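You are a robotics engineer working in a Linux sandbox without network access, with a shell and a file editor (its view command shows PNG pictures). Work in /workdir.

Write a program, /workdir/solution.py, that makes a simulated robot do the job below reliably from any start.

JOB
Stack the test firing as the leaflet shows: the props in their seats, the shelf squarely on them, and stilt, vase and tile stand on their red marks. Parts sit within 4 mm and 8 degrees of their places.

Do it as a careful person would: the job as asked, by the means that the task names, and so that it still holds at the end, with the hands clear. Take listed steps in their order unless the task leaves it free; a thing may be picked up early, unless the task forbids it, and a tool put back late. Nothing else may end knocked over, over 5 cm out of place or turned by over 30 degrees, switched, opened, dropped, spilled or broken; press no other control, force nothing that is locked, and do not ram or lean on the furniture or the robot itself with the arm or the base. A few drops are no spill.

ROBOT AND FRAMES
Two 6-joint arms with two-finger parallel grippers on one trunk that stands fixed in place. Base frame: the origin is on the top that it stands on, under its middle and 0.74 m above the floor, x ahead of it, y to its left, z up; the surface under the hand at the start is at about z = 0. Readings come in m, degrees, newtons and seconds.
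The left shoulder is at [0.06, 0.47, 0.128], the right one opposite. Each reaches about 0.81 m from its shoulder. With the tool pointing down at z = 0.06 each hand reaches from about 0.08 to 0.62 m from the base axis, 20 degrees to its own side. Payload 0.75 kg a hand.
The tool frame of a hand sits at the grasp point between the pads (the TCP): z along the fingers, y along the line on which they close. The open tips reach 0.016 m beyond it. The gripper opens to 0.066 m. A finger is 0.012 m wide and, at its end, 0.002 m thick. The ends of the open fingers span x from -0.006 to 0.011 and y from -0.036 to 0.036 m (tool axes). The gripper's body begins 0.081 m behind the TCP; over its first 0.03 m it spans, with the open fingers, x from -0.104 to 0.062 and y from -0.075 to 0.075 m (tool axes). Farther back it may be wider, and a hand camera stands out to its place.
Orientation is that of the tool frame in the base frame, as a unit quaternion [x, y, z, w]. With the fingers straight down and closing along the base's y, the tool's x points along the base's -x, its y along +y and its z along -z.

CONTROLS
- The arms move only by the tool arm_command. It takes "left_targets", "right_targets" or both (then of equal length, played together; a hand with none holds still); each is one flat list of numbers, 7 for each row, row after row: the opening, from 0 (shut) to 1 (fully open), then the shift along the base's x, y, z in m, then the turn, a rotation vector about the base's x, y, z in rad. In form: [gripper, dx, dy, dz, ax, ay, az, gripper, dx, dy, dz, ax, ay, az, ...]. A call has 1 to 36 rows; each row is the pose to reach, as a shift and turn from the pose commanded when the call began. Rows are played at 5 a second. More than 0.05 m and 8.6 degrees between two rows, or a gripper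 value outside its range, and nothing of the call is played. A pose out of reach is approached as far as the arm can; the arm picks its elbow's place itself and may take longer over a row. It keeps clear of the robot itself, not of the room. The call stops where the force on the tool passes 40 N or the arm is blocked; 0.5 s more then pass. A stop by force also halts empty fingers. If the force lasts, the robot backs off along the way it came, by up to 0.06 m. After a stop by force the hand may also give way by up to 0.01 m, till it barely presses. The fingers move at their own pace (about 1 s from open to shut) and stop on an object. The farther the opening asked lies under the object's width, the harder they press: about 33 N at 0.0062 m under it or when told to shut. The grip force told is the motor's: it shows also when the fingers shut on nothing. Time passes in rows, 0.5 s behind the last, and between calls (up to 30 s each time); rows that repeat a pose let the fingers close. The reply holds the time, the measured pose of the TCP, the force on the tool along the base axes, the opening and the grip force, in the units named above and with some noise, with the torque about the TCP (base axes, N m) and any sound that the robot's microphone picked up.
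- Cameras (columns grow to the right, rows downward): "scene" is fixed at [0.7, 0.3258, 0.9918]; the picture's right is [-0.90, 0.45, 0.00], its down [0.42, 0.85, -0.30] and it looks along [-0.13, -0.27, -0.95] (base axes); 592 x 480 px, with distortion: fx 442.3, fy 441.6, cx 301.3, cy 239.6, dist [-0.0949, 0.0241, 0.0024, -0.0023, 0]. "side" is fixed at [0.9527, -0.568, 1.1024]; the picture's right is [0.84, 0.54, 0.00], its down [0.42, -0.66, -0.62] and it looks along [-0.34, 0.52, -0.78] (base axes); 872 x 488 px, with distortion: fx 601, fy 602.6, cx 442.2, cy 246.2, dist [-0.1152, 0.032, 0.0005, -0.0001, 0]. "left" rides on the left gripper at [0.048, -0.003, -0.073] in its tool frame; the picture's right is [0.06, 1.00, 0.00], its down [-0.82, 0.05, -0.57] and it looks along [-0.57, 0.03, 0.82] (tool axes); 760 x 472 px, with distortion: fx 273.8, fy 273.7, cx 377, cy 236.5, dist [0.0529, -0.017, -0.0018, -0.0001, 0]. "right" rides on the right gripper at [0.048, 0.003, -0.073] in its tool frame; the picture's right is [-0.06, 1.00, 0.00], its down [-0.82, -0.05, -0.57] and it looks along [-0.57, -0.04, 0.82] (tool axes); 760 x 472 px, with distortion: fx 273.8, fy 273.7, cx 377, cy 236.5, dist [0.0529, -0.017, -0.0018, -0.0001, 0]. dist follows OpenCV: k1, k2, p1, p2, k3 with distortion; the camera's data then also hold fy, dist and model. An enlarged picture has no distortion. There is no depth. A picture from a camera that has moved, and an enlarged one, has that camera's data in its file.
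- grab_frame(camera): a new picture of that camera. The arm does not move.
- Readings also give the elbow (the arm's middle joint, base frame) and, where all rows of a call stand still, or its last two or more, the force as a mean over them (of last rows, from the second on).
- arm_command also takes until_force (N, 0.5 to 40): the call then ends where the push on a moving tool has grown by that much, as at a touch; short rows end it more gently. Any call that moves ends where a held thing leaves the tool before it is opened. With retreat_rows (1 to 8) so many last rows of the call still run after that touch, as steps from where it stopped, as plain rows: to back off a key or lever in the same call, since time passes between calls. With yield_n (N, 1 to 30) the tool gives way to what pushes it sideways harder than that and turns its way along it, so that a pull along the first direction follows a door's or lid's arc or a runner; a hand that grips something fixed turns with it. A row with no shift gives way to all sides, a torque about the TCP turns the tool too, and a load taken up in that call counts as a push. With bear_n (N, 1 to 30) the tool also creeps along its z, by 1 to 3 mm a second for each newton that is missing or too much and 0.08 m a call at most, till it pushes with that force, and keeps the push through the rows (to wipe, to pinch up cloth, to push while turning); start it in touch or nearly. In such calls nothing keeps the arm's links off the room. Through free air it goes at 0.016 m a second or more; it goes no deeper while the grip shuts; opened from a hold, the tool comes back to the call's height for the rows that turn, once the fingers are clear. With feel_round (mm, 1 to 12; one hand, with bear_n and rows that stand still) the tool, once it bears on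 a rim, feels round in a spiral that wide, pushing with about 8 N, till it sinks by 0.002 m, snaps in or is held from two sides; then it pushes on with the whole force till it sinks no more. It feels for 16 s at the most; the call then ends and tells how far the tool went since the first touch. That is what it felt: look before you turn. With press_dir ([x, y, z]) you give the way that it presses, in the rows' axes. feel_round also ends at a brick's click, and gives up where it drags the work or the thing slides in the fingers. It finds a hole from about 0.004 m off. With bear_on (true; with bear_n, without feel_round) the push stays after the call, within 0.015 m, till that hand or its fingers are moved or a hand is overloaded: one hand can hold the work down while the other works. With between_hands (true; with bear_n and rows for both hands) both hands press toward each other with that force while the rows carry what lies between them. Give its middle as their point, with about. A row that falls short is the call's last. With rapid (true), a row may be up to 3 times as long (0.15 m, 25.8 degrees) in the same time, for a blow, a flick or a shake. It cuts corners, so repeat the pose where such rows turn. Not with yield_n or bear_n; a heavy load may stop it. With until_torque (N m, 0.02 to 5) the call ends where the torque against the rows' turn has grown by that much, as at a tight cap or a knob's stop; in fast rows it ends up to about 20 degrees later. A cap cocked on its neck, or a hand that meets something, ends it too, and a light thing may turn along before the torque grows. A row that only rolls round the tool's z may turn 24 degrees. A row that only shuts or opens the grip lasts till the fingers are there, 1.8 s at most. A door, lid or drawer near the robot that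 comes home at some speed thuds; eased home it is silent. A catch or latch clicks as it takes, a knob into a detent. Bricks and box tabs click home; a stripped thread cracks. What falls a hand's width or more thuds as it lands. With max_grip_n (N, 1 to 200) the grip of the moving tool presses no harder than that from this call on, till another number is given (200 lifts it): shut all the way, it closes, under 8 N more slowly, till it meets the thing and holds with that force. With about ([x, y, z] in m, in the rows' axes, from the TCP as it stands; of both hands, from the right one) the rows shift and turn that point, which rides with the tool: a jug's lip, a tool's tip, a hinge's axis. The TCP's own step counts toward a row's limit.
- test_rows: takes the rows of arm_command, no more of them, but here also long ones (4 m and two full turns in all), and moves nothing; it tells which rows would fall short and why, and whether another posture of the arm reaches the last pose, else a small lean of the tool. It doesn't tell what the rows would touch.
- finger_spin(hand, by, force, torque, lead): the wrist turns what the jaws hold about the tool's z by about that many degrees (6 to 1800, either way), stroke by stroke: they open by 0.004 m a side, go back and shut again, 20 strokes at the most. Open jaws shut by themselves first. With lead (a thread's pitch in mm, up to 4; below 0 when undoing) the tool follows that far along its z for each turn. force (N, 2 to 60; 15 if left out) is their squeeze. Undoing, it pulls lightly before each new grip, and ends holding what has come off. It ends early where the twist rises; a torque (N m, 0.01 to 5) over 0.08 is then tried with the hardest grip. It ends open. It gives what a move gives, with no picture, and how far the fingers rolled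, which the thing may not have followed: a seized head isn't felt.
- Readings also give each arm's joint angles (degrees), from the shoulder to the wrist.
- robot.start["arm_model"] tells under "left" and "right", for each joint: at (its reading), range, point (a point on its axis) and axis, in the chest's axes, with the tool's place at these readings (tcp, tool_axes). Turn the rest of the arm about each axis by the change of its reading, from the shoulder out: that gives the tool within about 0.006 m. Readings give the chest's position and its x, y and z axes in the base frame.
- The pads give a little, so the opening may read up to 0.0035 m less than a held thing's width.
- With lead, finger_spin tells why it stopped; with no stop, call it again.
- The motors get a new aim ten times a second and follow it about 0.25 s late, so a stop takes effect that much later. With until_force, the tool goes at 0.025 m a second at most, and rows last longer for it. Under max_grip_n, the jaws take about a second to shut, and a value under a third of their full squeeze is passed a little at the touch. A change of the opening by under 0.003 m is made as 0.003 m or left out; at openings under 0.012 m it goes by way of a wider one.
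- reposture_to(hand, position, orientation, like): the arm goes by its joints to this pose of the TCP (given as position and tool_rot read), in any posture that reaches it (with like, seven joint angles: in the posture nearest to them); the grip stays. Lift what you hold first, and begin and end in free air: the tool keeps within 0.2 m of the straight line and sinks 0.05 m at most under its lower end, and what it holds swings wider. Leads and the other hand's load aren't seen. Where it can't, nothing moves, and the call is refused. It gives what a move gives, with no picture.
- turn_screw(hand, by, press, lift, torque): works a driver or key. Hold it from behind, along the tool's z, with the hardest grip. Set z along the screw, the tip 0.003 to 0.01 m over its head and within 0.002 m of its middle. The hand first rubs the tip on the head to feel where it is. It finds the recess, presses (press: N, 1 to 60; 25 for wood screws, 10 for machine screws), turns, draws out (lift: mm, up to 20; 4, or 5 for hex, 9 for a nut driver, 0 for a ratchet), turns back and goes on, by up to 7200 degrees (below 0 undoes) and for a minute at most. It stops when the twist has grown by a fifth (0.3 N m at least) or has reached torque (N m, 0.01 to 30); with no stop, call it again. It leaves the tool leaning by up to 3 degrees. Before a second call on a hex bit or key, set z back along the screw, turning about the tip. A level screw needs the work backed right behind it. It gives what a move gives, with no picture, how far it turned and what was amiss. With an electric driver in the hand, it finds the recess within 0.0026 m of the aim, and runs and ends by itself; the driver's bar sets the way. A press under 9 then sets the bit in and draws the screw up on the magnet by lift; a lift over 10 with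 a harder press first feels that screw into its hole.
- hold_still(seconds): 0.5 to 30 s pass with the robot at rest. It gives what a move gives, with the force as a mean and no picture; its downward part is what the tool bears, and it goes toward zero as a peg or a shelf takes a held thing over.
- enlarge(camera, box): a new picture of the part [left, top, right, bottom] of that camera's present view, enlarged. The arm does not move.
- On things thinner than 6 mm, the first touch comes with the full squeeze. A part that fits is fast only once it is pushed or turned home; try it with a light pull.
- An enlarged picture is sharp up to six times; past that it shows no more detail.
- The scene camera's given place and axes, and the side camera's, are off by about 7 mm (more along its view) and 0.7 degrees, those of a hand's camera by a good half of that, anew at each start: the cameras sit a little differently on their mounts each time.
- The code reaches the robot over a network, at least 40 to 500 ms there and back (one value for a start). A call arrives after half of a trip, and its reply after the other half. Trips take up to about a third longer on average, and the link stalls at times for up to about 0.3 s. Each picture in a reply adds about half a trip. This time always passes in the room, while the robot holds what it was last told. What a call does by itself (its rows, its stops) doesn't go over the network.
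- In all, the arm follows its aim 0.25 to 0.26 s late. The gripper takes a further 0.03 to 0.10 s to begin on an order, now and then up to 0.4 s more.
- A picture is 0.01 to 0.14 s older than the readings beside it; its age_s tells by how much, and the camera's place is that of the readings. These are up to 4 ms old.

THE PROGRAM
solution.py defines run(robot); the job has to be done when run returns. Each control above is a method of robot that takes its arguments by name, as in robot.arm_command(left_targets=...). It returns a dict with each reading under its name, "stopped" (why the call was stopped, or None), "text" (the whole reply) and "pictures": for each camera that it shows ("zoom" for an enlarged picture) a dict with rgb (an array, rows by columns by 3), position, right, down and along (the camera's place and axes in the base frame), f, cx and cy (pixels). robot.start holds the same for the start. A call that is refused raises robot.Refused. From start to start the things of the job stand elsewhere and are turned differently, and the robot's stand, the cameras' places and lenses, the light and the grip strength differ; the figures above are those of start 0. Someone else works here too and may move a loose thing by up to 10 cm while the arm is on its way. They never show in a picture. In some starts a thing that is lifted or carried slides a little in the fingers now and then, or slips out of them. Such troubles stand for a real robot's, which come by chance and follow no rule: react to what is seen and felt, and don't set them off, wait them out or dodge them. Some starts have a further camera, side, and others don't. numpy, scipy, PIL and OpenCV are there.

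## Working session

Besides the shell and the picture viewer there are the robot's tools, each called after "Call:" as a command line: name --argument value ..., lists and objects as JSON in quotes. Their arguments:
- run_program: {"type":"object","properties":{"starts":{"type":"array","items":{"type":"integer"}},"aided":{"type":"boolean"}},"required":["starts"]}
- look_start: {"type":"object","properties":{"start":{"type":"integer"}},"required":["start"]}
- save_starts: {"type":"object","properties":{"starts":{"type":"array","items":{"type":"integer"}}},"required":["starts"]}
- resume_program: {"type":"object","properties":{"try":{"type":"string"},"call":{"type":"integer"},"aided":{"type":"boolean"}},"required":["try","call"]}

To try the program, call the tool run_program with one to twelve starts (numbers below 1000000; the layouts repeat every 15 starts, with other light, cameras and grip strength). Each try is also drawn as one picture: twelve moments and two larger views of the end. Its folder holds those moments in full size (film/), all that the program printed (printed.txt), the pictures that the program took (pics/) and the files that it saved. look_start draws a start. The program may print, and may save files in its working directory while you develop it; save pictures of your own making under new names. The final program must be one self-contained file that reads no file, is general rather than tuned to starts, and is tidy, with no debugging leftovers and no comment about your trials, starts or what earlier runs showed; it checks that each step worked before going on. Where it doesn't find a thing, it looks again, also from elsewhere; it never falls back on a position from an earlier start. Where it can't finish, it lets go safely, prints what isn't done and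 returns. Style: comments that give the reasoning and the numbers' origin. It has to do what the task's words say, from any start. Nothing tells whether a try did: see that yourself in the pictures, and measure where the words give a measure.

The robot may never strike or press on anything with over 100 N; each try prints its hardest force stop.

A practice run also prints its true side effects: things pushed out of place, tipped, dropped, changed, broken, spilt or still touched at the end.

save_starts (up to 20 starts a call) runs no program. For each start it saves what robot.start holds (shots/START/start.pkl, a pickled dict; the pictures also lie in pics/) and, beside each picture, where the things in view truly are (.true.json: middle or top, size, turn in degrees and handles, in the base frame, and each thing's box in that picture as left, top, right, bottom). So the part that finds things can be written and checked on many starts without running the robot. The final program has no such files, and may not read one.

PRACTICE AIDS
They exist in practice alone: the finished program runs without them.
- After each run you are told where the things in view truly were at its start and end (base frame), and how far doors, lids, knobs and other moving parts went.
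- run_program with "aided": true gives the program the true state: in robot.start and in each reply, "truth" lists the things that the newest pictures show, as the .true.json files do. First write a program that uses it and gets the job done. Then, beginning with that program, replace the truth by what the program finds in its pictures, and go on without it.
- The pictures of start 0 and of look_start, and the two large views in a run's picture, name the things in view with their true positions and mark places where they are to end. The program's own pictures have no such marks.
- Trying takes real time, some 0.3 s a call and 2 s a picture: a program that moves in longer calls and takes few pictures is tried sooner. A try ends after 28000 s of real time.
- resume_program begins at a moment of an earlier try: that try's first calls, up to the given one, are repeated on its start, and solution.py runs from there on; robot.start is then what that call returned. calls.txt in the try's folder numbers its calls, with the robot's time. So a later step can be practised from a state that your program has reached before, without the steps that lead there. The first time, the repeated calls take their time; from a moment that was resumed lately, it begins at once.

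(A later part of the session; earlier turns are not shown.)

View /workdir/runs/046_start106/film.png

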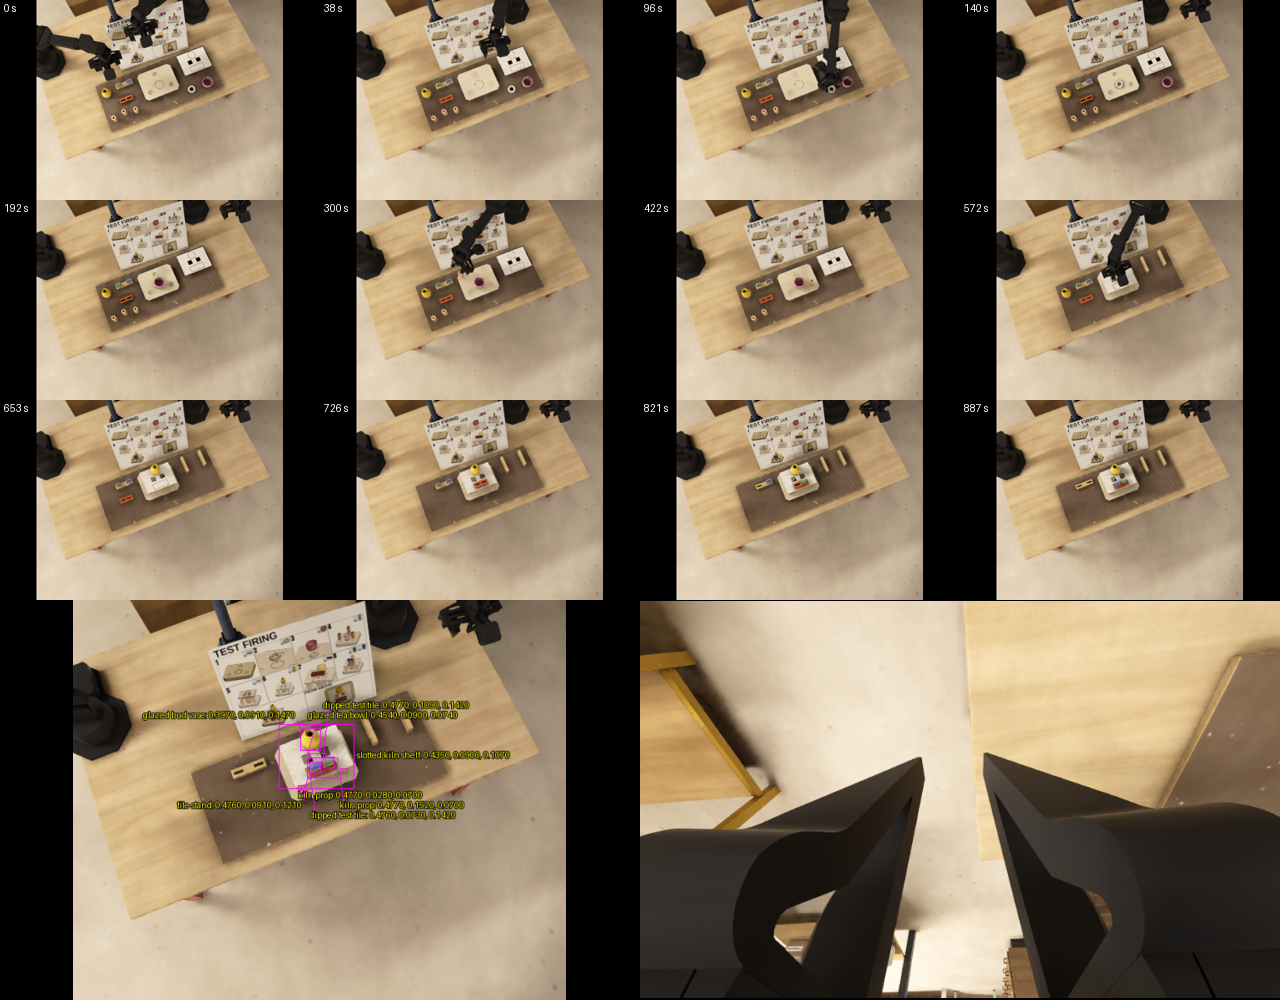

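```bash
cd /workdir && ls && diff -r src bak/src_046 && echo same && cat dev/mk.sh && wc -l src/*.py && awk 'length>100' src/*.py
```

```text
bak
dev
pics
runs
shots
solution.py
src
start0
v
same
#!/bin/bash
# mk.sh extra files...: solution.py = src + extras
cd /workdir; cat src/*.py "$@" > solution.py; python -c "import ast;ast.parse(open('/workdir/solution.py').read())"
   104 src/a_head.py
   314 src/b_shapes.py
   377 src/c_vision.py
   173 src/d_arm.py
   309 src/e_hand.py
   166 src/f_plan.py
   324 src/g_scene.py
   454 src/h_job.py
  2221 total
```

```bash
cd /workdir && cat src/a_head.py src/b_shapes.py
```

```text
"""Stack the test firing as its leaflet shows.

The leaflet's order is: stilt on the slab's red ring, bowl on the stilt, three
props in their seats, shelf on the props, vase on the shelf's red ring, stand on
its red oblong, and the two tiles in the stand.

The arms are soft and their readings are off by degrees, while seats and slots
leave about a millimetre. So every move is steered by the hand's own camera,
which sees fingers, part and target in one picture.
"""
import collections
import contextlib
import functools
import itertools
import operator

import cv2
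import numpy as np
from scipy.linalg import block_diag
from scipy.spatial.transform import Rotation

MM = 1e-3
DEG = np.pi / 180
UP = np.array([0.0, 0.0, 1.0])


class Trouble(Exception):
    """A step did not go as planned, and the robot has to look again."""


# ---------------------------------------------------------------------------
# Poses are 4 x 4 matrices, in metres. A step is a shift and a rotation vector.
# ---------------------------------------------------------------------------
def pose(p=(0, 0, 0), R=None):
    T = np.eye(4)
    T[:3, 3] = p
    if R is not None:
        T[:3, :3] = R
    return T


def inv(T):
    return pose(-T[:3, :3].T @ T[:3, 3], T[:3, :3].T)


def apply(T, points):
    return np.asarray(points) @ T[:3, :3].T + T[:3, 3]


def turn(rotvec):
    return Rotation.from_rotvec(rotvec).as_matrix()


def rot_y(a):
    c, s = np.cos(a), np.sin(a)
    return np.array([[c, 0, s], [0, 1, 0], [-s, 0, c]])


def rot_z(a):
    c, s = np.cos(a), np.sin(a)
    return np.array([[c, -s, 0], [s, c, 0], [0, 0, 1]])


def nudged(T, step):
    """T shifted by step[:3] and turned about its own origin by step[3:]."""
    return pose(T[:3, 3] + step[:3], turn(step[3:]) @ T[:3, :3])


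def step_between(A, B):
    """The step that nudges A onto B."""
    spin = Rotation.from_matrix(B[:3, :3] @ A[:3, :3].T).as_rotvec()
    return np.r_[B[:3, 3] - A[:3, 3], spin]


def shifted(T, shift):
    return pose(T[:3, 3] + shift, T[:3, :3])


def spun(T, angle):
    """T turned about the vertical through its origin."""
    return pose(T[:3, 3], rot_z(angle) @ T[:3, :3])


def yaw_of(T):
    return np.arctan2(T[1, 0] - T[0, 1], T[0, 0] + T[1, 1])


def lean_of(T):
    return np.arccos(np.clip(T[2, 2], -1, 1))


def wrap(a, period=2 * np.pi):
    return (a + period / 2) % period - period / 2


def norm(v):
    return np.linalg.norm(v, axis=-1)


def doubt(across, up, lean, yaw):
    """The covariance of a step, from standard deviations in mm and degrees."""
    return np.diag([across * MM] * 2 + [up * MM] + [lean * DEG] * 2 + [yaw * DEG]) ** 2


# ---------------------------------------------------------------------------
# Shapes. Sizes are in mm, measured in enlarged pictures of the parts. Each
# shape has its origin in the middle of its foot.
# ---------------------------------------------------------------------------
# Typical RGB of each surface. Only its change across an edge and its tint against
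# the rest of the picture are used, so the light and a colour cast matter little.
PAINTS = dict(
    table=(205, 170, 120), board=(108, 83, 61), wood=(190, 155, 100),
    slab=(222, 205, 162), slab_side=(165, 148, 115), band=(55, 48, 42),
    seat=(175, 155, 118), red=(135, 58, 36), wash=(228, 218, 200),
    clay=(205, 168, 116), clay_side=(174, 133, 85), hole=(60, 42, 28),
    stilt=(222, 210, 188), stilt_side=(175, 160, 135), pink=(198, 122, 119),
    pink_inside=(108, 49, 52), yellow=(210, 170, 62), brick=(165, 83, 44),
    slot=(60, 22, 13), green=(112, 152, 94), blue=(95, 112, 152),
    paper=(205, 198, 185), black=(25, 22, 20))
PAINT_NAMES = list(PAINTS)
# The paints, the same in deep shade, and last of all the room beyond the table.
COLOURS = np.r_[[*PAINTS.values()], 0.45 * np.array([*PAINTS.values()]), [(140, 130, 115)]]
MARK_WIDTH = 1.6 * MM


def circle(r, x=0, y=0, n=32):
    a = np.arange(n) * 2 * np.pi / n
    return np.c_[x + r * np.cos(a), y + r * np.sin(a)]


def oblong(half_x, half_y, x=0, y=0, cut=0):
    """An anticlockwise outline, with its corners cut off if asked."""
    if cut:
        half = [(half_x, half_y - cut), (half_x - cut, half_y),
                (cut - half_x, half_y), (-half_x, half_y - cut)]
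    else:
        half = [(half_x, half_y), (-half_x, half_y)]
    return np.r_[np.array(half), -np.array(half)] + (x, y)


def at_height(outline, z):
    return np.c_[outline, np.full(len(outline), z)]


class Shape:
    """Painted triangles and red lines to see it by, and solids to keep clear of.

    `period` is the turn about the vertical after which it looks the same; a
    round shape has 0.
    """

    def __init__(self, period=360):
        self.period = period * DEG
        self.points, self.faces, self.paints, self.lifts = [], [], [], []
        self.marks, self.solids = np.zeros((0, 2, 3)), np.zeros((0, 7))

    def _add(self, points, faces, paints, lift=0.0):
        self.faces += list(np.add(faces, len(self.points)))
        self.points += list(points * MM)
        self.paints += [PAINT_NAMES.index(paint) for paint in paints]
        self.lifts += [lift] * len(faces)
        return self

    def loft(self, rings, paints):
        """A body through (outline, z) rings. Paints run from the foot to the top,
        and a body that closes on itself has no top."""
        n = len(rings[0][0])
        fan = np.array([(0, i, i + 1) for i in range(1, n - 1)])
        band = np.array([face for i in range(n) for j in [(i + 1) % n]
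                         for face in ((i, j, j + n), (i, j + n, i + n))])
        parts = [(band + k * n, paints[k]) for k in range(len(rings) - 1)]
        if len(paints) == len(rings):
            parts += [(fan[:, ::-1], paints[0]), (fan + (len(rings) - 1) * n, paints[-1])]
        return self._add(np.vstack([at_height(*ring) for ring in rings]),
                         np.vstack([faces for faces, _ in parts]),
                         [paint for faces, paint in parts for _ in faces])

    def lathe(self, profile, paints, x=0, y=0, n=32):
        return self.loft([(circle(r, x, y, n), z) for r, z in profile], paints)

    def block(self, half_x, half_y, low, high, side, top, x=0, y=0):
        outline = oblong(half_x, half_y, x, y)
        self.solid(low, high, half_x, half_y, x=x, y=y)
        return self.loft([(outline, low), (outline, high)], [side, top])

    def opening(self, outline, z, paint):
        """A recess, drawn as a dark patch that shows through the top face."""
        fan = [(0, i, i + 1) for i in range(1, len(outline) - 1)]
        return self._add(at_height(outline, z), fan, [paint] * len(fan), lift=4.5 * MM)

    def mark(self, outline, z):
        line = at_height(outline, z) * MM
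        self.marks = np.r_[self.marks, np.stack([line, np.roll(line, -1, 0)], 1)]
        return self

    def solid(self, low, high, half_x=0, half_y=0, r=0, x=0, y=0):
        """An upright box grown sideways by r; without the box, a cylinder."""
        row = np.array([[x, y, (low + high) / 2, half_x, half_y, (high - low) / 2, r]])
        self.solids = np.r_[self.solids, row * MM]
        return self

    def done(self):
        self.points, self.faces = np.array(self.points), np.array(self.faces)
        self.paints, self.lifts = np.array(self.paints), np.array(self.lifts)
        a, b, c = self.points[self.faces].transpose(1, 0, 2)
        self.normals = np.cross(b - a, c - a)
        sides = {}
        for k, face in enumerate(self.faces.tolist()):
            for i, j in zip(face, face[1:] + face[:1]):
                sides.setdefault((min(i, j), max(i, j)), []).append(k)
        self.edges = np.array(list(sides))
        self.sides = np.array([(s[0], s[-1]) for s in sides.values()])
        self.low, self.high = self.points.min(0), self.points.max(0)
        self.middle = (self.low + self.high) / 2
        self.radius = norm(self.points - self.middle).max()
        return self

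    def skin(self):
        """Points some 7 mm apart all over the surface, the corners among them."""
        points = [self.points]
        for corners in self.points[self.faces]:
            n = int(norm(corners - np.roll(corners, 1, 0)).max() / (5 * MM)) + 1
            i, j = np.triu_indices(n + 1)
            points.append(np.c_[i, j - i, n - j] / n @ corners)
        points = np.vstack(points)
        return points[np.unique(np.round(points / (7 * MM)), axis=0, return_index=True)[1]]


def board_shape():
    shape = Shape().block(138.8, 338.9, 0, 12, "table", "board")
    shape.block(12.8, 49.5, 12, 25.7, "wood", "wood", x=-85, y=-180)  # the tiles' rack
    for y in (180, 290):  # the shelf's rests
        shape.block(47.5, 6, 12, 42, "wood", "wood", x=-62.5, y=y)
    return shape.done()


def slab_shape():
    outline = oblong(80.2, 100.1, cut=15)
    shape = Shape().loft([(outline, z) for z in (0, 5, 17.7, 30)],
                         ["slab_side", "band", "slab_side", "slab"])
    for x, y, _ in SEATS:
        shape.opening(circle(13.5, x, y), 30, "seat")
    return shape.mark(circle(24, *STILT_MARK[:2], n=48), 30).solid(0, 30, 62, 82, 18).done()


def shelf_shape():
    outline = oblong(62, 82)
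    shape = Shape().loft([(outline, 0), (outline, 10)], ["clay", "wash"]).solid(0, 10, 13, 12)
    for side in (-1, 1):
        shape.opening(oblong(12.9, 12.9, 0, 25 * side, cut=1.5), 10, "hole")
        shape.solid(0, 10, 24.5, 82, x=37.5 * side).solid(0, 10, 13, 22, y=60 * side)
    shape.mark(circle(21, *VASE_MARK[:2], n=48), 10)
    return shape.mark(oblong(15, 40, *STAND_MARK[:2]), 10).done()


def stilt_shape():
    shape = Shape(120).lathe([(21, 0), (21, 9.3), (12, 9.3), (12, 0), (21, 0)],
                             ["stilt_side", "stilt", "stilt_side", "stilt_side"])
    for x, y in -circle(16, n=3):
        shape.lathe([(3.3, 9.3), (1.4, 14)], ["stilt_side", "stilt"], x, y, n=12)
    return shape.solid(0, 9.3, r=21.3).solid(9.3, 14, r=18).done()


def stand_shape():
    shape = Shape(180).block(12.9, 37, 0, 18, "brick", "brick")
    for x, y, _ in SLOTS.values():
        shape.opening(oblong(3.95, 13.4, x, y), 17.3, "slot")
    return shape.done()


def tile_shape(glaze):
    outline = oblong(3.5, 13)
    shape = Shape(180).loft([(outline, z) for z in (0, 20.7, 50)], ["clay_side", glaze, glaze])
    return shape.solid(0, 50, 3.5, 13).done()


def finger_shape(side):
    """In tool axes, from the inner edge of the tip. The wedge has a bulge at its root."""
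    sections = [(-81, -24, 19, 8, 27), (-58, -24, 26, 7.3, 27), (-44, -23, 25.5, 6, 27),
                (-39, -21.7, 18.8, 5.4, 26.5), (16, -1.8, 8.2, -0.1, 1.55)]
    rings = [(oblong((x1 - x0) / 2, (y1 - y0) / 2, (x1 + x0) / 2, side * (y1 + y0) / 2), z)
             for z, x0, x1, y0, y1 in sections]
    return Shape().loft(rings, ["black"] * 5).done()


# Where each part's foot belongs on the thing that bears it, as the leaflet shows.
STILT_MARK, BOWL_REST = (18, 0, 30), (0, 0, 14)
SEATS = [(-47, 0, 26), (42, -62, 26), (42, 62, 26)]
SHELF_REST = (0, 0, 90)
VASE_MARK, STAND_MARK = (-37, 0, 10), (40, 0, 10)
SLOTS = {"blue tile": (0, -18, 5), "green tile": (0, 18, 5)}
# The height of each top that a part may stand on, and the places on the board.
TOPS = {"board": 12, "slab": 30, "shelf": 10, "table": 0}
SLAB_PLACE = np.array([-20, 0, 12])
RACK_SLOTS, SHELF_STORE = [(-85, -210, 17), (-85, -150, 17)], (-55, 235, 42)
# A tile that falls back askew has one corner on its slot's floor, and leans on the rim.
JAMS = [pose((0, 0, 3.5 * MM), turn((lean * DEG, 0, 0))) for lean in (-16, 16)]
# Shifts from its store that leave the shelf well borne by both rests.
SHELF_PLAY = list(itertools.product((0, -20, -40, 20), (0, -16, 16), [0]))

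SHAPES = {
    "table": Shape().block(365, 700, -20, 0, "table", "table", x=265).done(),
    "board": board_shape(),
    "slab": slab_shape(),
    "shelf": shelf_shape(),
    "stilt": stilt_shape(),
    "stand": stand_shape(),
    "blue tile": tile_shape("blue"),
    "green tile": tile_shape("green"),
    "prop": Shape(0).lathe([(11.4, 0), (12.5, 1.1), (12.5, 62.9), (11.4, 64)],
                           ["clay_side"] * 2 + ["clay"] * 2)
                    .opening(circle(5, n=20), 64, "hole").opening(circle(5, n=20)[::-1], 0, "hole")
                    .solid(0, 64, r=12.8).done(),
    "bowl": Shape(0).lathe([(22.9, 0), (26, 4.2), (28.1, 13.7), (28.3, 25), (28.5, 36),
                            (25, 36), (25, 13), (18, 4)], ["pink"] * 5 + ["pink_inside"] * 3)
                    .solid(0, 36, r=28.5).done(),
    "vase": Shape(0).lathe([(17.6, 0), (23.9, 8.3), (26.3, 21.6), (23.4, 37.6), (12.2, 54.6),
                            (11, 62.9), (14, 70)], ["yellow"] * 7)
                    .opening(circle(9, n=20), 70, "hole")
                    .solid(0, 38, r=26.3).solid(38, 48, r=22).solid(48, 70, r=15).done(),
    # The leaflet's sheet, in axes along its slant, from the middle of its foot edge.
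    "leaflet": Shape().block(151.5, 210, -2, 0, "paper", "paper", x=-151.5).done(),
}
FINGERS = {side: finger_shape(side) for side in (-1, 1)}
LEAFLET_SLANT = rot_y(61 * DEG)
# The ways in which a part may lie once it has fallen over: its lean, and its turn about its
# own axis. From the first way a hand can stand it up. The vase lies on its shoulder.
FALLEN = {"prop": [(90, 0)], "vase": [(100, 0)], "bowl": [(90, 0), (180, 0)],
          "stand": [(90, 90), (90, 0), (180, 0)], **dict.fromkeys(SLOTS, [(90, 0), (90, 90)])}


def lying(name):
    """The poses of a part that lies with its middle over the origin."""
    shape = SHAPES[name]
    return [pose((*-(R @ shape.middle)[:2], -(shape.points @ R[2]).min()), R)
            for lean, spin in FALLEN.get(name, []) for R in [rot_y(lean * DEG) @ rot_z(spin * DEG)]]


class Thing:
    """A shape at a pose. Its doubt holds it near that pose in a fit; None fixes it."""

    def __init__(self, name, T, doubt=None, shape=None, rides=False):
        self.name, self.T, self.doubt, self.rides = name, T, doubt, rides
        self.shape = shape or SHAPES[name]
        # Of the last look: its edge points in view, and the share of them that matched.
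        self.points, self.share = 0, 0.0

    @property
    def in_sight(self):
        return self.points >= 20 and self.share >= 0.45

    @property
    def evidence(self):
        """Its matched points beyond the half that a wrong pose may match as well."""
        return self.points * (self.share - 0.5)

    @property
    def gone(self):
        return self.points >= 30 and self.share < 0.25

    @property
    def upright(self):
        return lean_of(self.T) < 3 * DEG

    @property
    def fallen(self):
        return lean_of(self.T) > 45 * DEG

    @property
    def p(self):
        return self.T[:3, 3]

    @property
    def middle(self):
        return apply(self.T, self.shape.middle)

    @property
    def paints(self):
        """The paint of each face. The light comes from above, so a prop that lies has its
        side lit, and a tile that lies on the dark board has its sides in shade."""
        shape = self.shape
        if self.name == "prop" and self.fallen:
            lit, dim = PAINT_NAMES.index("clay"), PAINT_NAMES.index("clay_side")
            return np.select([shape.paints == lit, shape.paints == dim], [dim, lit], shape.paints)
        if (self.name not in SLOTS or not self.fallen
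                or abs(apply(self.T, shape.points)[:, 2].min() - TOPS["board"] * MM) > 6 * MM):
            return shape.paints
        sides = shape.normals @ self.T[2, :3] < 0.5 * norm(shape.normals)
        return shape.paints + len(PAINTS) * sides

    def moved_to(self, T):
        return Thing(self.name, T, self.doubt, self.shape, self.rides)

    def distances(self, points):
        """How far each point lies outside the solids (below 0 inside)."""
        solids = self.shape.solids[:, None]
        beyond = np.abs(apply(inv(self.T), points) - solids[..., :3]) - solids[..., 3:6]
        x, y, z = beyond.transpose(2, 0, 1)
        aside = box_distance(x, y) - solids[..., 6]
        return box_distance(aside, z).min(0)


def box_distance(a, b):
    """The distance from a corner, given how far a point lies beyond its two sides."""
    return np.hypot(np.maximum(a, 0), np.maximum(b, 0)) + np.minimum(np.maximum(a, b), 0)


def clearance(points, radii, things, enough=30 * MM):
    """The least gap between some balls and the things, up to `enough`."""
    radii = np.broadcast_to(radii, len(points))
    for thing in things:
        near = norm(points - thing.middle) - radii < thing.shape.radius + max(enough, 0)
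        if near.any():
            enough = min(enough, (thing.distances(points[near]) - radii[near]).min())
    return enough
```

```bash
cd /workdir && cat src/c_vision.py src/d_arm.py
```

```text
# ---------------------------------------------------------------------------
# Seeing: the shapes' edges are drawn into a picture, the real edges are sought
# beside them, and camera and things are moved till the two agree.
# ---------------------------------------------------------------------------
# Brightness, red against green and yellow against blue. The two hues count
# double, since shade changes them less than it changes brightness.
OPPONENT = np.array([[0.33, 0.34, 0.33], [1.2, -1.2, 0], [0.6, 0.6, -1.2]], np.float32)
PAINT_HUES = COLOURS @ OPPONENT.T
PALE_TOPS = [PAINT_NAMES.index(paint) for paint in ("slab", "wash")]
WIDEST_SHIFT = 48
NEAR, FAR = (7, 5, 4, 3, 2, 2), (18, 13, 9, 6, 4, 3, 2, 2)  # a fit's reaches, pixels
# Shares of edge points that found their edge. A thing in plain view has 0.8 or more.
PLAIN_MATCH, SURE_MATCH, GOOD_MATCH = 0.9, 0.8, 0.75
FAIR_MATCH, CLEAR_MATCH, POOR_MATCH = 0.68, 0.6, 0.5
matched = operator.attrgetter("share")
FIXED = doubt(0.01, 0.01, 0.001, 0.001)  # a camera's place that is known
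# How far a thing at rest may be from where it was last seen.
STANDING, LYING = doubt(1.5, 0.05, 0.05, 1.5), doubt(1.5, 0.7, 2, 2)


def doubled(across, down):
    """Slopes with their angle doubled: an edge is then the same whichever side is brighter."""
    both = np.stack([(across ** 2 - down ** 2).sum(-1), (2 * across * down).sum(-1)], -1)
    return both / np.sqrt(norm(both) + 1e-9)[..., None]


class Picture:
    """A picture with its lens. Camera axes: x right, y down, z along."""

    def __init__(self, data):
        self.rgb = data["rgb"]
        self.size = np.array(self.rgb.shape[1::-1])
        self.f = np.array([data["f"], data.get("fy", data["f"])])
        self.centre = np.array([data["cx"], data["cy"]])
        self.dist = np.array(data.get("dist", np.zeros(5)), float)
        axes = np.c_[data["right"], data["down"], data["along"]]
        self.told = pose(data["position"], Rotation.from_matrix(axes).as_matrix())

    def pixels(self, points):
        depth = np.maximum(points[..., 2], 1e-4)
        x, y = points[..., 0] / depth, points[..., 1] / depth
        k1, k2, p1, p2, _ = self.dist
        r2 = np.minimum(x * x + y * y, 3.0)  # the lens model ends at the corners
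        gain = 1 + k1 * r2 + k2 * r2 * r2
        bent = np.stack([x * gain + 2 * p1 * x * y + p2 * (r2 + 2 * x * x),
                         y * gain + p1 * (r2 + 2 * y * y) + 2 * p2 * x * y], -1)
        return bent * self.f + self.centre

    def rays(self, pixels):
        rays = np.c_[(pixels - self.centre) / self.f, np.ones(len(pixels))]
        for _ in range(6):
            rays[:, :2] += (pixels - self.pixels(rays)) / self.f
        return rays

    def holds(self, pixels, margin=0):
        return ((pixels >= margin) & (pixels <= self.size - 1 - margin)).all(-1)

    # Hues and slopes take some 15 MB a picture, so only the latest ones are kept.
    @functools.lru_cache(maxsize=6)
    def hues(self):
        return cv2.GaussianBlur(self.rgb.astype(np.float32) @ OPPONENT.T, (0, 0), 0.7)

    @functools.lru_cache(maxsize=4)
    def slopes(self, shrink, signed):
        """The hues' slopes across and down a shrunk copy, with a border all round."""
        small = cv2.GaussianBlur(self.hues(), (0, 0), 0.7 * shrink)[::shrink, ::shrink]
        slopes = np.dstack([cv2.Sobel(small, -1, 1, 0), cv2.Sobel(small, -1, 0, 1)]) / 8
        slopes /= norm(slopes)[..., None] + 6  # so that no one strong edge decides
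        if not signed:
            slopes = doubled(slopes[..., :3], slopes[..., 3:])
        return np.pad(slopes, [(WIDEST_SHIFT,) * 2] * 2 + [(0, 0)])


# A picture, the pose expected of its camera, that pose's covariance, and balls
# (x, y, z, radius) round the robot, which may hide things.
View = collections.namedtuple("View", "picture camera cov balls", defaults=[np.zeros((0, 4))])


def cast(things, camera, rays):
    """Depth, thing and paint that each ray meets first; -1 stands for the room."""
    depth = np.full(len(rays), np.inf)
    owner, paint = np.full(len(rays), -1), np.full(len(rays), -1)
    units = rays / norm(rays)[:, None]
    for k, thing in enumerate(things):
        shape, T = thing.shape, inv(camera) @ thing.T
        near = np.flatnonzero(norm(np.cross(units, apply(T, shape.middle))) < shape.radius)
        if not len(near):
            continue
        corners = apply(T, shape.points)[shape.faces]
        front = np.flatnonzero(np.linalg.det(corners) < -1e-13)
        if not len(front):
            continue
        # A ray meets a triangle where it is a positive mix of the corners.
        unmix = np.linalg.inv(corners[front]).transpose(2, 1, 0).astype(np.float32)
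        mix = rays[near].astype(np.float32) @ unmix
        with np.errstate(divide="ignore"):
            reach = np.where(mix.min(0) >= 0, 1 / mix.sum(0), np.inf)
        face = (reach - shape.lifts[front].astype(np.float32)).argmin(1)
        reach = reach[np.arange(len(near)), face]
        wins = reach < depth[near]
        depth[near[wins]], owner[near[wins]] = reach[wins], k
        paint[near[wins]] = thing.paints[front[face[wins]]]
    return depth, owner, paint


class Edges:
    """Points along the visible edges of the watched things in one picture."""

    def __init__(self, view, camera, things, watched, spacing=5.0):
        self.picture, self.things = view.picture, things
        rows = [self._sample(things.index(thing), camera, spacing) for thing in watched]
        self.owner, self.local, self.along, self.is_mark = map(np.concatenate, zip(*rows))
        points, pixels, normals = self.place(camera)
        aside = [self.picture.rays(pixels + side * normals) for side in (-2, 2)]
        found = cast(things, camera, np.vstack([points / points[:, 2:], *aside]))
        depth, owner, paint = (a.reshape(3, -1) for a in found)
        hidden = depth[0] < points[:, 2] - 3 * MM
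        # Next to a finger, a thing lies in too deep a shade to be seen.
        covered = (depth < points[:, 2] - 6 * MM) | (paint == PAINT_NAMES.index("black"))
        hidden |= (covered & (owner != self.owner)).any(0)
        balls, units = apply(inv(camera), view.balls[:, :3]), points / norm(points)[:, None]
        hidden |= (norm(np.cross(units[:, None], balls)) < view.balls[:, 3]).any(1)
        before = np.where(self.is_mark, PAINT_NAMES.index("red"), paint[1])
        self.change = PAINT_HUES[paint[2]] - PAINT_HUES[before]
        # Against the room, or between like colours, either side may be the brighter.
        # In a part's shade, a pale top loses up to a third of its brightness.
        shaded = (np.isin(paint[1:], PALE_TOPS) & (owner[1:] != self.owner)).any(0)
        self.unsure = (paint[1:] < 0).any(0) | (norm(self.change) < np.where(shaded, 80, 45))
        keep = ~hidden & (norm(self.change) > 15)
        for name in ("owner", "local", "along", "is_mark", "change", "unsure"):
            setattr(self, name, getattr(self, name)[keep])

    def _sample(self, k, camera, spacing):
        shape, T = self.things[k].shape, inv(camera) @ self.things[k].T
        front = ((inv(T)[:3, 3] - shape.points[shape.faces[:, 0]]) * shape.normals).sum(1) > 0
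        (a, b), paints = shape.sides.T, self.things[k].paints
        shows = (front[a] != front[b]) | (front[a] & ((a == b) | (paints[a] != paints[b])))
        lines = np.r_[shape.points[shape.edges[shows]], shape.marks]
        # Short pieces keep the spacing even along lines that run toward the lens.
        count = np.ceil(norm(lines[:, 1] - lines[:, 0]) / (4 * MM) + 1e-6).astype(int)
        line = np.repeat(np.arange(len(lines)), count)
        nth = np.arange(len(line)) - np.repeat(np.cumsum(count) - count, count)
        piece = (lines[line, 1] - lines[line, 0]) / count[line, None]
        start = lines[line, 0] + piece * nth[:, None]
        ends = apply(T, np.stack([start, start + piece], 1))
        pixels = self.picture.pixels(ends)
        seen = (ends[..., 2] > 0.02).all(1) & self.picture.holds(pixels, 6).any(1)
        run = np.r_[0, np.cumsum(norm(pixels[:, 1] - pixels[:, 0]) * seen)]
        stops = np.arange(spacing / 2, run[-1], spacing)
        i = np.searchsorted(run, stops, "right") - 1
        local = start[i] + piece[i] * ((stops - run[i]) / (run[i + 1] - run[i]))[:, None]
        inside = self.picture.holds(self.picture.pixels(apply(T, local)), 6)
        i, local = i[inside], local[inside]
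        return np.full(len(i), k), local, piece[i] / norm(piece[i])[:, None], line[i] >= shows.sum()

    def place(self, camera):
        """The points in the camera's axes, their pixels and the edges' normals."""
        T = (inv(camera) @ np.array([thing.T for thing in self.things]))[self.owner]
        points = np.einsum("nij,nj->ni", T[:, :3, :3], self.local) + T[:, :3, 3]
        ahead = points + np.einsum("nij,nj->ni", T[:, :3, :3], self.along) * 1e-4
        pixels = self.picture.pixels(points)
        tangents = self.picture.pixels(ahead) - pixels
        tangents /= norm(tangents)[:, None] + 1e-12
        return points, pixels, tangents[:, ::-1] * (1, -1)

    def search(self, camera, reach):
        """Find the real edge within `reach` pixels of each point."""
        points, pixels, normals = self.place(camera)
        if not len(points):
            self.found, self.weight = pixels, np.zeros(0)
            return
        offsets = np.arange(-reach - 0.5, reach + 0.6, 0.5)
        tangents = normals[:, ::-1] * (-1, 1)

        def slope(offset):
            line = pixels[:, None] + offset[..., None] * normals[:, None]
            total = 0
            for sign, t in itertools.product((-1, 1), (-1.5, 0, 1.5)):
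                at = line + 0.75 * sign * normals[:, None] + t * tangents[:, None]
                total = total + sign * cv2.remap(self.picture.hues(), at.astype(np.float32), None,
                                                 cv2.INTER_LINEAR, borderMode=cv2.BORDER_REPLICATE)
            return total / 4.5

        # A red line is two opposite edges, one line's width apart.
        half = np.maximum(0.4 * MARK_WIDTH * self.picture.f[0] / points[:, 2], 1.0) * self.is_mark
        step = slope(offsets + half[:, None])
        if self.is_mark.any():
            step[self.is_mark] = (step - slope(offsets - half[:, None]))[self.is_mark] / 2
        size = norm(step) + 1e-6
        agree = (step * self.change[:, None]).sum(2) / size / norm(self.change)[:, None]
        score = size * np.clip(1.5 * agree, 0.8 * self.unsure[:, None], 1)
        left, mid, right = score[:, :-2], score[:, 1:-1], score[:, 2:]
        peaks = np.where((mid > left) & (mid >= right), mid, 0)
        best = (np.sqrt(peaks) * np.exp(-0.5 * (offsets[1:-1] / reach) ** 2)).argmax(1)
        left, mid, right, peak = (a[np.arange(len(best)), best] for a in (left, mid, right, peaks))
        fine = np.clip(0.5 * (right - left) / np.maximum(2 * mid - left - right, 1e-6), -1, 1)
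        self.found = pixels + (offsets[1:-1][best] + 0.5 * fine)[:, None] * normals
        # Grain gives slopes of about 2 a pixel, a clear edge 10 or more.
        self.weight = np.clip((peak - 2.5) / 7.5, 0, 1)

    def misses(self, camera):
        _, pixels, normals = self.place(camera)
        return ((self.found - pixels) * normals).sum(1)

    def best_shifts(self, camera, reach, shrink, count=1, signed=True):
        """(score, shift in pixels) where all points together best lie on edges."""
        _, pixels, normals = self.place(camera)
        use = ~self.is_mark & self.picture.holds(pixels, shrink)
        if use.sum() < 8:
            return []
        unit = self.change / norm(self.change)[:, None]
        slope = (normals[:, :, None] * unit[:, None]).astype(np.float32)
        expected = slope.reshape(-1, 6) if signed else doubled(slope[:, 0], slope[:, 1])
        slopes, r = self.picture.slopes(shrink, signed), min(int(reach / shrink), WIDEST_SHIFT)
        at = np.rint(pixels[use] / shrink).astype(int) + WIDEST_SHIFT
        score = sum(slopes[v - r:v + r + 1, u - r:u + r + 1] @ e
                    for e, (u, v) in zip(expected[use], at)) / use.sum()
        v, u = np.nonzero(score >= cv2.dilate(score, np.ones((5, 5))))
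        return [(score[v[k], u[k]], np.array([u[k] - r, v[k] - r]) * float(shrink))
                for k in np.argsort(-score[v, u])[:count]]


class Fit:
    """Cameras and watched things, moved till their edges match the views.

    The things themselves stay as they are: `seen` has a copy of each at its new
    pose. Things that ride go with the first camera. `first` holds steps to set out
    with, for the cameras and then the things. Standing things stay put till the
    reach is down to `loose_within`, since they might settle on a neighbour's edge.
    """

    def __init__(self, views, things, watched, reaches, first=(), loose_within=np.inf):
        self.views, self.cameras = views, [view.camera for view in views]
        self.seen = {thing: thing.moved_to(thing.T) for thing in things}
        twins, watched = list(self.seen.values()), [self.seen[thing] for thing in watched]
        free = [twin for twin in watched if twin.doubt is not None]
        # A round thing shows no turn about its axis, so it keeps the one it has.
        stiffness = block_diag(*(np.linalg.inv(view.cov) for view in views), *(
            np.linalg.inv(twin.doubt) + (0 if twin.shape.period else 1e9) * np.outer(axis, axis)
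            for twin in free for axis in [np.r_[0, 0, 0, twin.T[:3, 2]]]))
        firm = np.diag(np.repeat([0] * len(views) + [1e14 * (not twin.rides) for twin in free], 6))
        moved = np.zeros(len(stiffness))
        moved[:len(first)] = first
        self._move(moved, free)
        for n, reach in enumerate(reaches):
            if n % 2 == 0:
                self.edges = [Edges(*pair, twins, watched) for pair in zip(views, self.cameras)]
            for edges, camera in zip(self.edges, self.cameras):
                edges.search(camera, reach)
            for _ in range(3):
                rows = [self._slopes(k, twins, free) for k in range(len(views))]
                J, miss, weight = map(np.concatenate, zip(*rows))
                # Far misses are other edges. Neighbouring points err together, so
                # each counts as 1.5 pixels of noise.
                weight = weight / (1 + (miss / (0.35 * reach)) ** 2) ** 2 / 1.5 ** 2
                H = stiffness + firm * (reach > loose_within) + J.T @ (J * weight[:, None])
                step = np.linalg.solve(H, J.T @ (miss * weight) - stiffness @ moved)
                moved += step
                self._move(step, free)
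        self.camera_cov = np.linalg.inv(H)[:6, :6]
        self.good = [(np.abs(edges.misses(camera)) < 1.3) & (edges.weight > 0.1)
                     for edges, camera in zip(self.edges, self.cameras)]
        self.share, self.share_of_all = (good.sum() / max(len(good), 1)
                                         for good in (self.good[0], np.concatenate(self.good)))
        for thing, twin in self.seen.items():
            twin.points, twin.share = self.match(thing)

    @property
    def camera(self):
        return self.cameras[0]

    @property
    def view(self):
        """The first view, from where its camera was found to be."""
        return View(self.views[0].picture, self.camera, FIXED)

    def match(self, thing, view=0):
        """A thing's edge points in a view, and the share of them that found an edge."""
        good = self.good[view][self.edges[view].owner == list(self.seen).index(thing)]
        return len(good), good.sum() / max(len(good), 1)

    def seek(self, thing, steps, spread, margin=0.15, reaches=FAR):
        """Fit a thing anew from some steps away; keep a match that is better by a margin."""
        twin = self.seen[thing]
        others = [other for other in self.seen.values() if other is not twin]
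        views = [view._replace(camera=camera, cov=FIXED)
                 for view, camera in zip(self.views, self.cameras)]

        def fitted(step, doubt, reaches):
            guess = Thing(thing.name, twin.T, doubt, thing.shape)
            fit = Fit(views, others + [guess], [guess], reaches, np.r_[[0] * 6 * len(views), step])
            good = np.concatenate(fit.good)
            return good.sum() / (len(good) + 10), fit.seen[guess]

        options = [(fitted([], None, NEAR[-1:])[0] + margin, twin)]
        options += [fitted(step, spread, reaches) for step in steps]
        self.seen[thing] = max(options, key=lambda option: option[0])[1]

    def _move(self, step, free):
        steps, before = step.reshape(-1, 6), self.camera
        self.cameras = [nudged(*pair) for pair in zip(self.cameras, steps)]
        for twin, part in zip(free, steps[len(self.cameras):]):
            twin.T = nudged(twin.T, part)
        for twin in self.seen.values():
            if twin.rides:
                twin.T = self.camera @ inv(before) @ twin.T

    def _slopes(self, view, twins, free):
        """How a view's misses change with the steps; the misses; and their weights."""
        edges, camera = self.edges[view], self.cameras[view]
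        points, pixels, normals = edges.place(camera)
        pull = np.c_[normals, -(normals * points[:, :2]).sum(1) / points[:, 2]]
        pull = (pull * edges.picture.f[0] / points[:, 2:]) @ camera[:3, :3].T
        world = apply(camera, points)

        def about(T, part):
            return np.c_[pull, np.cross(world - T[:3, 3], pull)] * part[:, None]

        rides = np.array([float(twin.rides) for twin in twins])[edges.owner]
        columns = [about(T, rides * (k == 0) - (k == view)) for k, T in enumerate(self.cameras)]
        columns += [about(twin.T, edges.owner == twins.index(twin)) for twin in free]
        return np.hstack(columns), ((edges.found - pixels) * normals).sum(1), edges.weight


def other_way_round(view, things, thing):
    """The thing turned over in its place, if clearly more of its edges show that way.

    A block has the same outline both ways, so the share of matched edges cannot tell.
    """
    if thing.name == "prop":  # its two ends are alike
        return None
    over = pose(thing.shape.middle, rot_y(np.pi)) @ pose(-thing.shape.middle)
    this, other = (Fit([view], things + [guess], [guess], NEAR).seen[guess]
                   for T in (thing.T, thing.T @ over) for guess in [Thing(thing.name, T, LYING)])
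    return other if other.in_sight and other.evidence > this.evidence + 0.03 * this.points else None


def tint(rgb):
    """Red and blue against green, as logarithms: shade leaves these much as they are."""
    logs = np.log(np.asarray(rgb, float) + 10)
    return logs[..., ::2] - logs[..., 1:2]


def has_its_colour(view, things, thing):
    """Whether a thing shows the tints of its paints, given the cast of the whole picture.

    Tints were measured to vary by up to 0.1 for pale paints and 0.26 for strong ones.
    """
    picture, things = view.picture, things + [thing]
    corners = picture.pixels(apply(inv(view.camera) @ thing.T, thing.shape.points))
    grid = np.array(list(itertools.product(np.arange(0.025, 1, 0.05), repeat=2)))
    pixels = np.r_[corners.min(0) + grid * np.ptp(corners, axis=0), grid * picture.size]
    pixels = np.rint(pixels[picture.holds(pixels)]).astype(int)
    _, owner, paint = cast(things, view.camera, picture.rays(pixels))
    paints = COLOURS[paint]
    errors = tint(picture.rgb[pixels[:, 1], pixels[:, 0]]) - tint(paints)
    allowed = 0.2 + 0.25 * norm(tint(paints) - tint(PAINTS["slab"]))
    lit = (owner >= 0) & (paints.max(1) > 100)
    own, rest = lit & (owner == len(things) - 1), lit & (owner < len(things) - 1)
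    if not (own.any() and rest.any()):
        return False
    return np.mean((norm(errors - np.median(errors[rest], 0)) < allowed)[own]) > 0.5


def swung(picture, camera, shift):
    """The camera, turned so that what it sees moves by so many pixels."""
    return camera @ pose(R=turn([shift[1] / picture.f[1], -shift[0] / picture.f[0], 0]))


def slid(picture, camera, thing, shift):
    """The thing's pose, moved level so that it shows so many pixels aside."""
    pixel = picture.pixels(apply(inv(camera), thing.middle)) + shift
    ray = camera[:3, :3] @ picture.rays(pixel[None])[0]
    way = camera[:3, 3] - thing.middle
    return shifted(thing.T, way - ray * way[2] / ray[2])


# ---------------------------------------------------------------------------
# The arms. Link sizes and ranges are those of robot.start["arm_model"].
# ---------------------------------------------------------------------------
UPPER_ARM, FOREARM, HAND_LENGTH = np.hypot(0.3, 0.06), 0.3, 0.1998
ELBOW_BEND = np.arctan2(0.06, 0.3)
FULL_REACH = UPPER_ARM + FOREARM
FULL_OPENING = 66 * MM
# Elbow and wrist keep 16 and 18 degrees off their straight postures, where the robot
# would not take an aim as given. Plans stay in these limits, and moves within 6 degrees.
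JOINT_LOW = np.array([-170, -100, 27.3, -130, 18, -168]) * DEG
JOINT_HIGH = np.array([170, 68, 170, 130, 122, 168]) * DEG
# Half the width of each joint's friction band, measured by slow reversals.
FRICTION = np.array([0.32, 0.68, 0.43, 0.09, 0.07, 0.23]) * DEG
# How far a joint ends from where this model expects it.
SCATTER = np.array([0.1, 0.15, 0.2, 0.15, 0.2, 0.17]) * DEG
# Sag of each joint for a metre of level lever to the elbow, wrist and hand.
SAG = np.array([[0, 0, 0], [0.8, 0.6, 1.0], [0, 0.6, 1.0],
                [0, 0, 5], [0, 0, 4], [0, 0, 0]]) * DEG
HAND_WEIGHT_AT = np.array([-0.015, 0, -0.1])


class Arm:
    """Moves one arm so that its readings, not its aims, follow a path."""

    def __init__(self, robot, name):
        self.robot, self.name = robot, name
        self.side = 1 if name == "right" else -1
        self.shoulder = np.add(robot.start["chest position"],
                               robot.start["arm_model"][name]["point"][1])
        self.read(robot.start)
        self.opening = 1.0
        # For each joint: the sag beyond the model, and the friction band.
        self.give = np.c_[np.zeros(6), FRICTION]
        self.give_cov = np.array([np.diag([(0.2 * DEG) ** 2, (0.15 * f) ** 2]) for f in FRICTION])
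        self.aimed = self.forward(self.resting_aim(self.q))

    def frames(self, q):
        """The tool's pose, and each joint's place and axis."""
        waist = rot_z(self.side * q[0])
        fore = waist @ rot_y(q[1] + q[2])
        rolled = fore @ rot_z(self.side * q[3])
        R = rolled @ rot_y(q[4]) @ rot_z(self.side * q[5])
        elbow = self.shoulder + UPPER_ARM * waist @ rot_y(q[1] + ELBOW_BEND)[:, 2]
        wrist = elbow + FOREARM * fore[:, 2]
        places = np.array([self.shoulder, self.shoulder, elbow, wrist, wrist, wrist])
        axes = np.array([self.side * UP, waist[:, 1], waist[:, 1],
                         self.side * fore[:, 2], rolled[:, 1], self.side * R[:, 2]])
        return pose(wrist + HAND_LENGTH * R[:, 2], R), places, axes

    def forward(self, q):
        return self.frames(q)[0]

    def to_wrist(self, T):
        return T[:3, 3] - HAND_LENGTH * T[:3, 2] - self.shoulder

    def inverse(self, T):
        """The joints, elbow up, that come nearest to a pose."""
        x, y, z = self.to_wrist(T)
        span = min(np.sqrt(x * x + y * y + z * z), FULL_REACH - 1e-6)
        lift = np.arccos((UPPER_ARM ** 2 + span ** 2 - FOREARM ** 2) / (2 * UPPER_ARM * span))
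        fold = np.arccos((span ** 2 - UPPER_ARM ** 2 - FOREARM ** 2) / (2 * UPPER_ARM * FOREARM))
        waist, upper = np.arctan2(y, x), np.arctan2(np.hypot(x, y), z) - lift
        M = (rot_z(waist) @ rot_y(upper + fold)).T @ T[:3, :3]
        return np.array([self.side * waist, upper - ELBOW_BEND, fold + ELBOW_BEND,
                         self.side * np.arctan2(M[1, 2], M[0, 2]), np.arccos(M[2, 2]),
                         self.side * np.arctan2(M[2, 1], -M[2, 0])])

    def read(self, reply):
        R = Rotation.from_quat(reply[self.name + "_tool_rot"]).as_matrix()
        self.told = pose(reply[self.name + "_position"], R)
        self.width = reply[self.name + "_grip_width"]

    @property
    def q(self):
        return self.inverse(self.told)

    def sag(self, q):
        T, places, axes = self.frames(q)
        weights = np.array([places[2], places[3], apply(T, HAND_WEIGHT_AT)])
        moments = np.cross(weights - places[:, None], -UP)
        return ((moments * axes[:, None]).sum(2) * SAG).sum(1)

    def resting_aim(self, q):
        """The aim that holds the joints at q with no strain on their friction."""
        return q - self.sag(q) - self.give[:, 0]

    def play(self, aims):
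        """Send tool poses as rows: 36 a call, each under 50 mm and 8.6 degrees."""
        steps = [(a, step_between(a, b)) for a, b in zip([self.aimed, *aims], aims)]
        aims = [nudged(a, step * (k + 1) / n) for a, step in steps
                for n in [int(max(norm(step[:3]) / (48 * MM), norm(step[3:]) / (8.4 * DEG))) + 1]
                for k in range(n)]
        for first in range(0, len(aims), 36):
            batch = aims[first:first + 36]
            rows = [[self.opening, *step_between(self.aimed, T)] for T in batch]
            try:
                reply = self.robot.arm_command(**{self.name + "_targets": np.ravel(rows).tolist()})
            except self.robot.Refused as refusal:
                raise Trouble(f"the {self.name} arm refused a move: {refusal}") from refusal
            self.read(reply)
            self.aimed = batch[-1]
            if reply["stopped"]:
                self.settle_aim()
                raise Trouble(f"the {self.name} arm stopped: {reply['stopped']}")

    def follow(self, legs, free=True):
        """Follow legs of joint readings, one a row. `free` says that nothing is touched.

        A joint moves only once its aim leads by the friction band. Two more rows
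        at the end let it catch up.
        """
        ends = np.array([leg[-1] for leg in legs])
        if np.maximum(JOINT_LOW - ends, ends - JOINT_HIGH).max() > 6 * DEG:
            raise Trouble(f"the {self.name} arm cannot reach so far")
        start, aims = self.q, []
        travel = np.abs(legs[-1][-1] - start).max()
        for leg in legs:
            lead, start = np.clip((leg[-1] - start) / SCATTER, -1, 1), leg[-1]
            aims += [self.forward(self.resting_aim(q) + lead * self.give[:, 1]) for q in leg]
        self.play(aims + [aims[-1]] * 2)
        if norm(self.told[:3, 3] - self.forward(start)[:3, 3]) > 18 * MM:
            self.settle_aim()
            raise Trouble(f"something held the {self.name} arm back")
        # The miss at the end tells sag and friction, by a Kalman step for each joint.
        # One of over three deviations is more likely a touch, and counts as three.
        miss = self.q - start
        self.give_cov[:, 0, 0] += (0.04 * DEG + 0.003 * travel) ** 2
        for j in np.flatnonzero((np.abs(lead) > 0.9) & free):
            row = np.array([1, -lead[j]])
            spread = np.sqrt(row @ self.give_cov[j] @ row + SCATTER[j] ** 2)
            gain = self.give_cov[j] @ row / spread ** 2
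            self.give[j] += gain * np.clip(miss[j], -3 * spread, 3 * spread)
            self.give_cov[j] -= np.outer(gain, row @ self.give_cov[j])

    def press(self, by):
        """Lower the aim from where it is, so that the joints keep their strain."""
        self.play([shifted(self.aimed, -by * UP)] * 3)

    def sink_till_touch(self):
        """Go straight down till the tool trails by more than friction accounts for."""
        top = self.told[2, 3]
        for drop in np.arange(4, 200, 4) * MM:
            self.press(4 * MM)
            if drop - (top - self.told[2, 3]) > 14 * MM:
                return

    def set_fingers(self, width):
        """Open or shut to a width; five rows are the second that this takes."""
        self.opening = float(np.clip(width / FULL_OPENING, 0, 1))
        self.play([self.aimed] * 5)

    def settle_aim(self):
        """Make the aim known exactly, where the arm is: rows only tell its change."""
        self.aimed = self.forward(self.resting_aim(self.q))
        self.give_cov[:, 0, 0] += (0.2 * DEG) ** 2
        try:
            self.read(self.robot.reposture_to(
                hand=self.name, position=self.aimed[:3, 3].tolist(),
                orientation=Rotation.from_matrix(self.aimed[:3, :3]).as_quat().tolist()))
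        except self.robot.Refused:
            self.give_cov[:, 0, 0] += (1 * DEG) ** 2


def eased(count):
    """Fractions of a move, row by row, that start and end gently."""
    return (1 - np.cos(np.pi * np.arange(1, count + 1) / count)) / 2


def hand_axes(heading, tilt):
    """Fingers closing level, tilted from straight down to point along heading."""
    return rot_z(heading) @ rot_y(np.pi - tilt)
```

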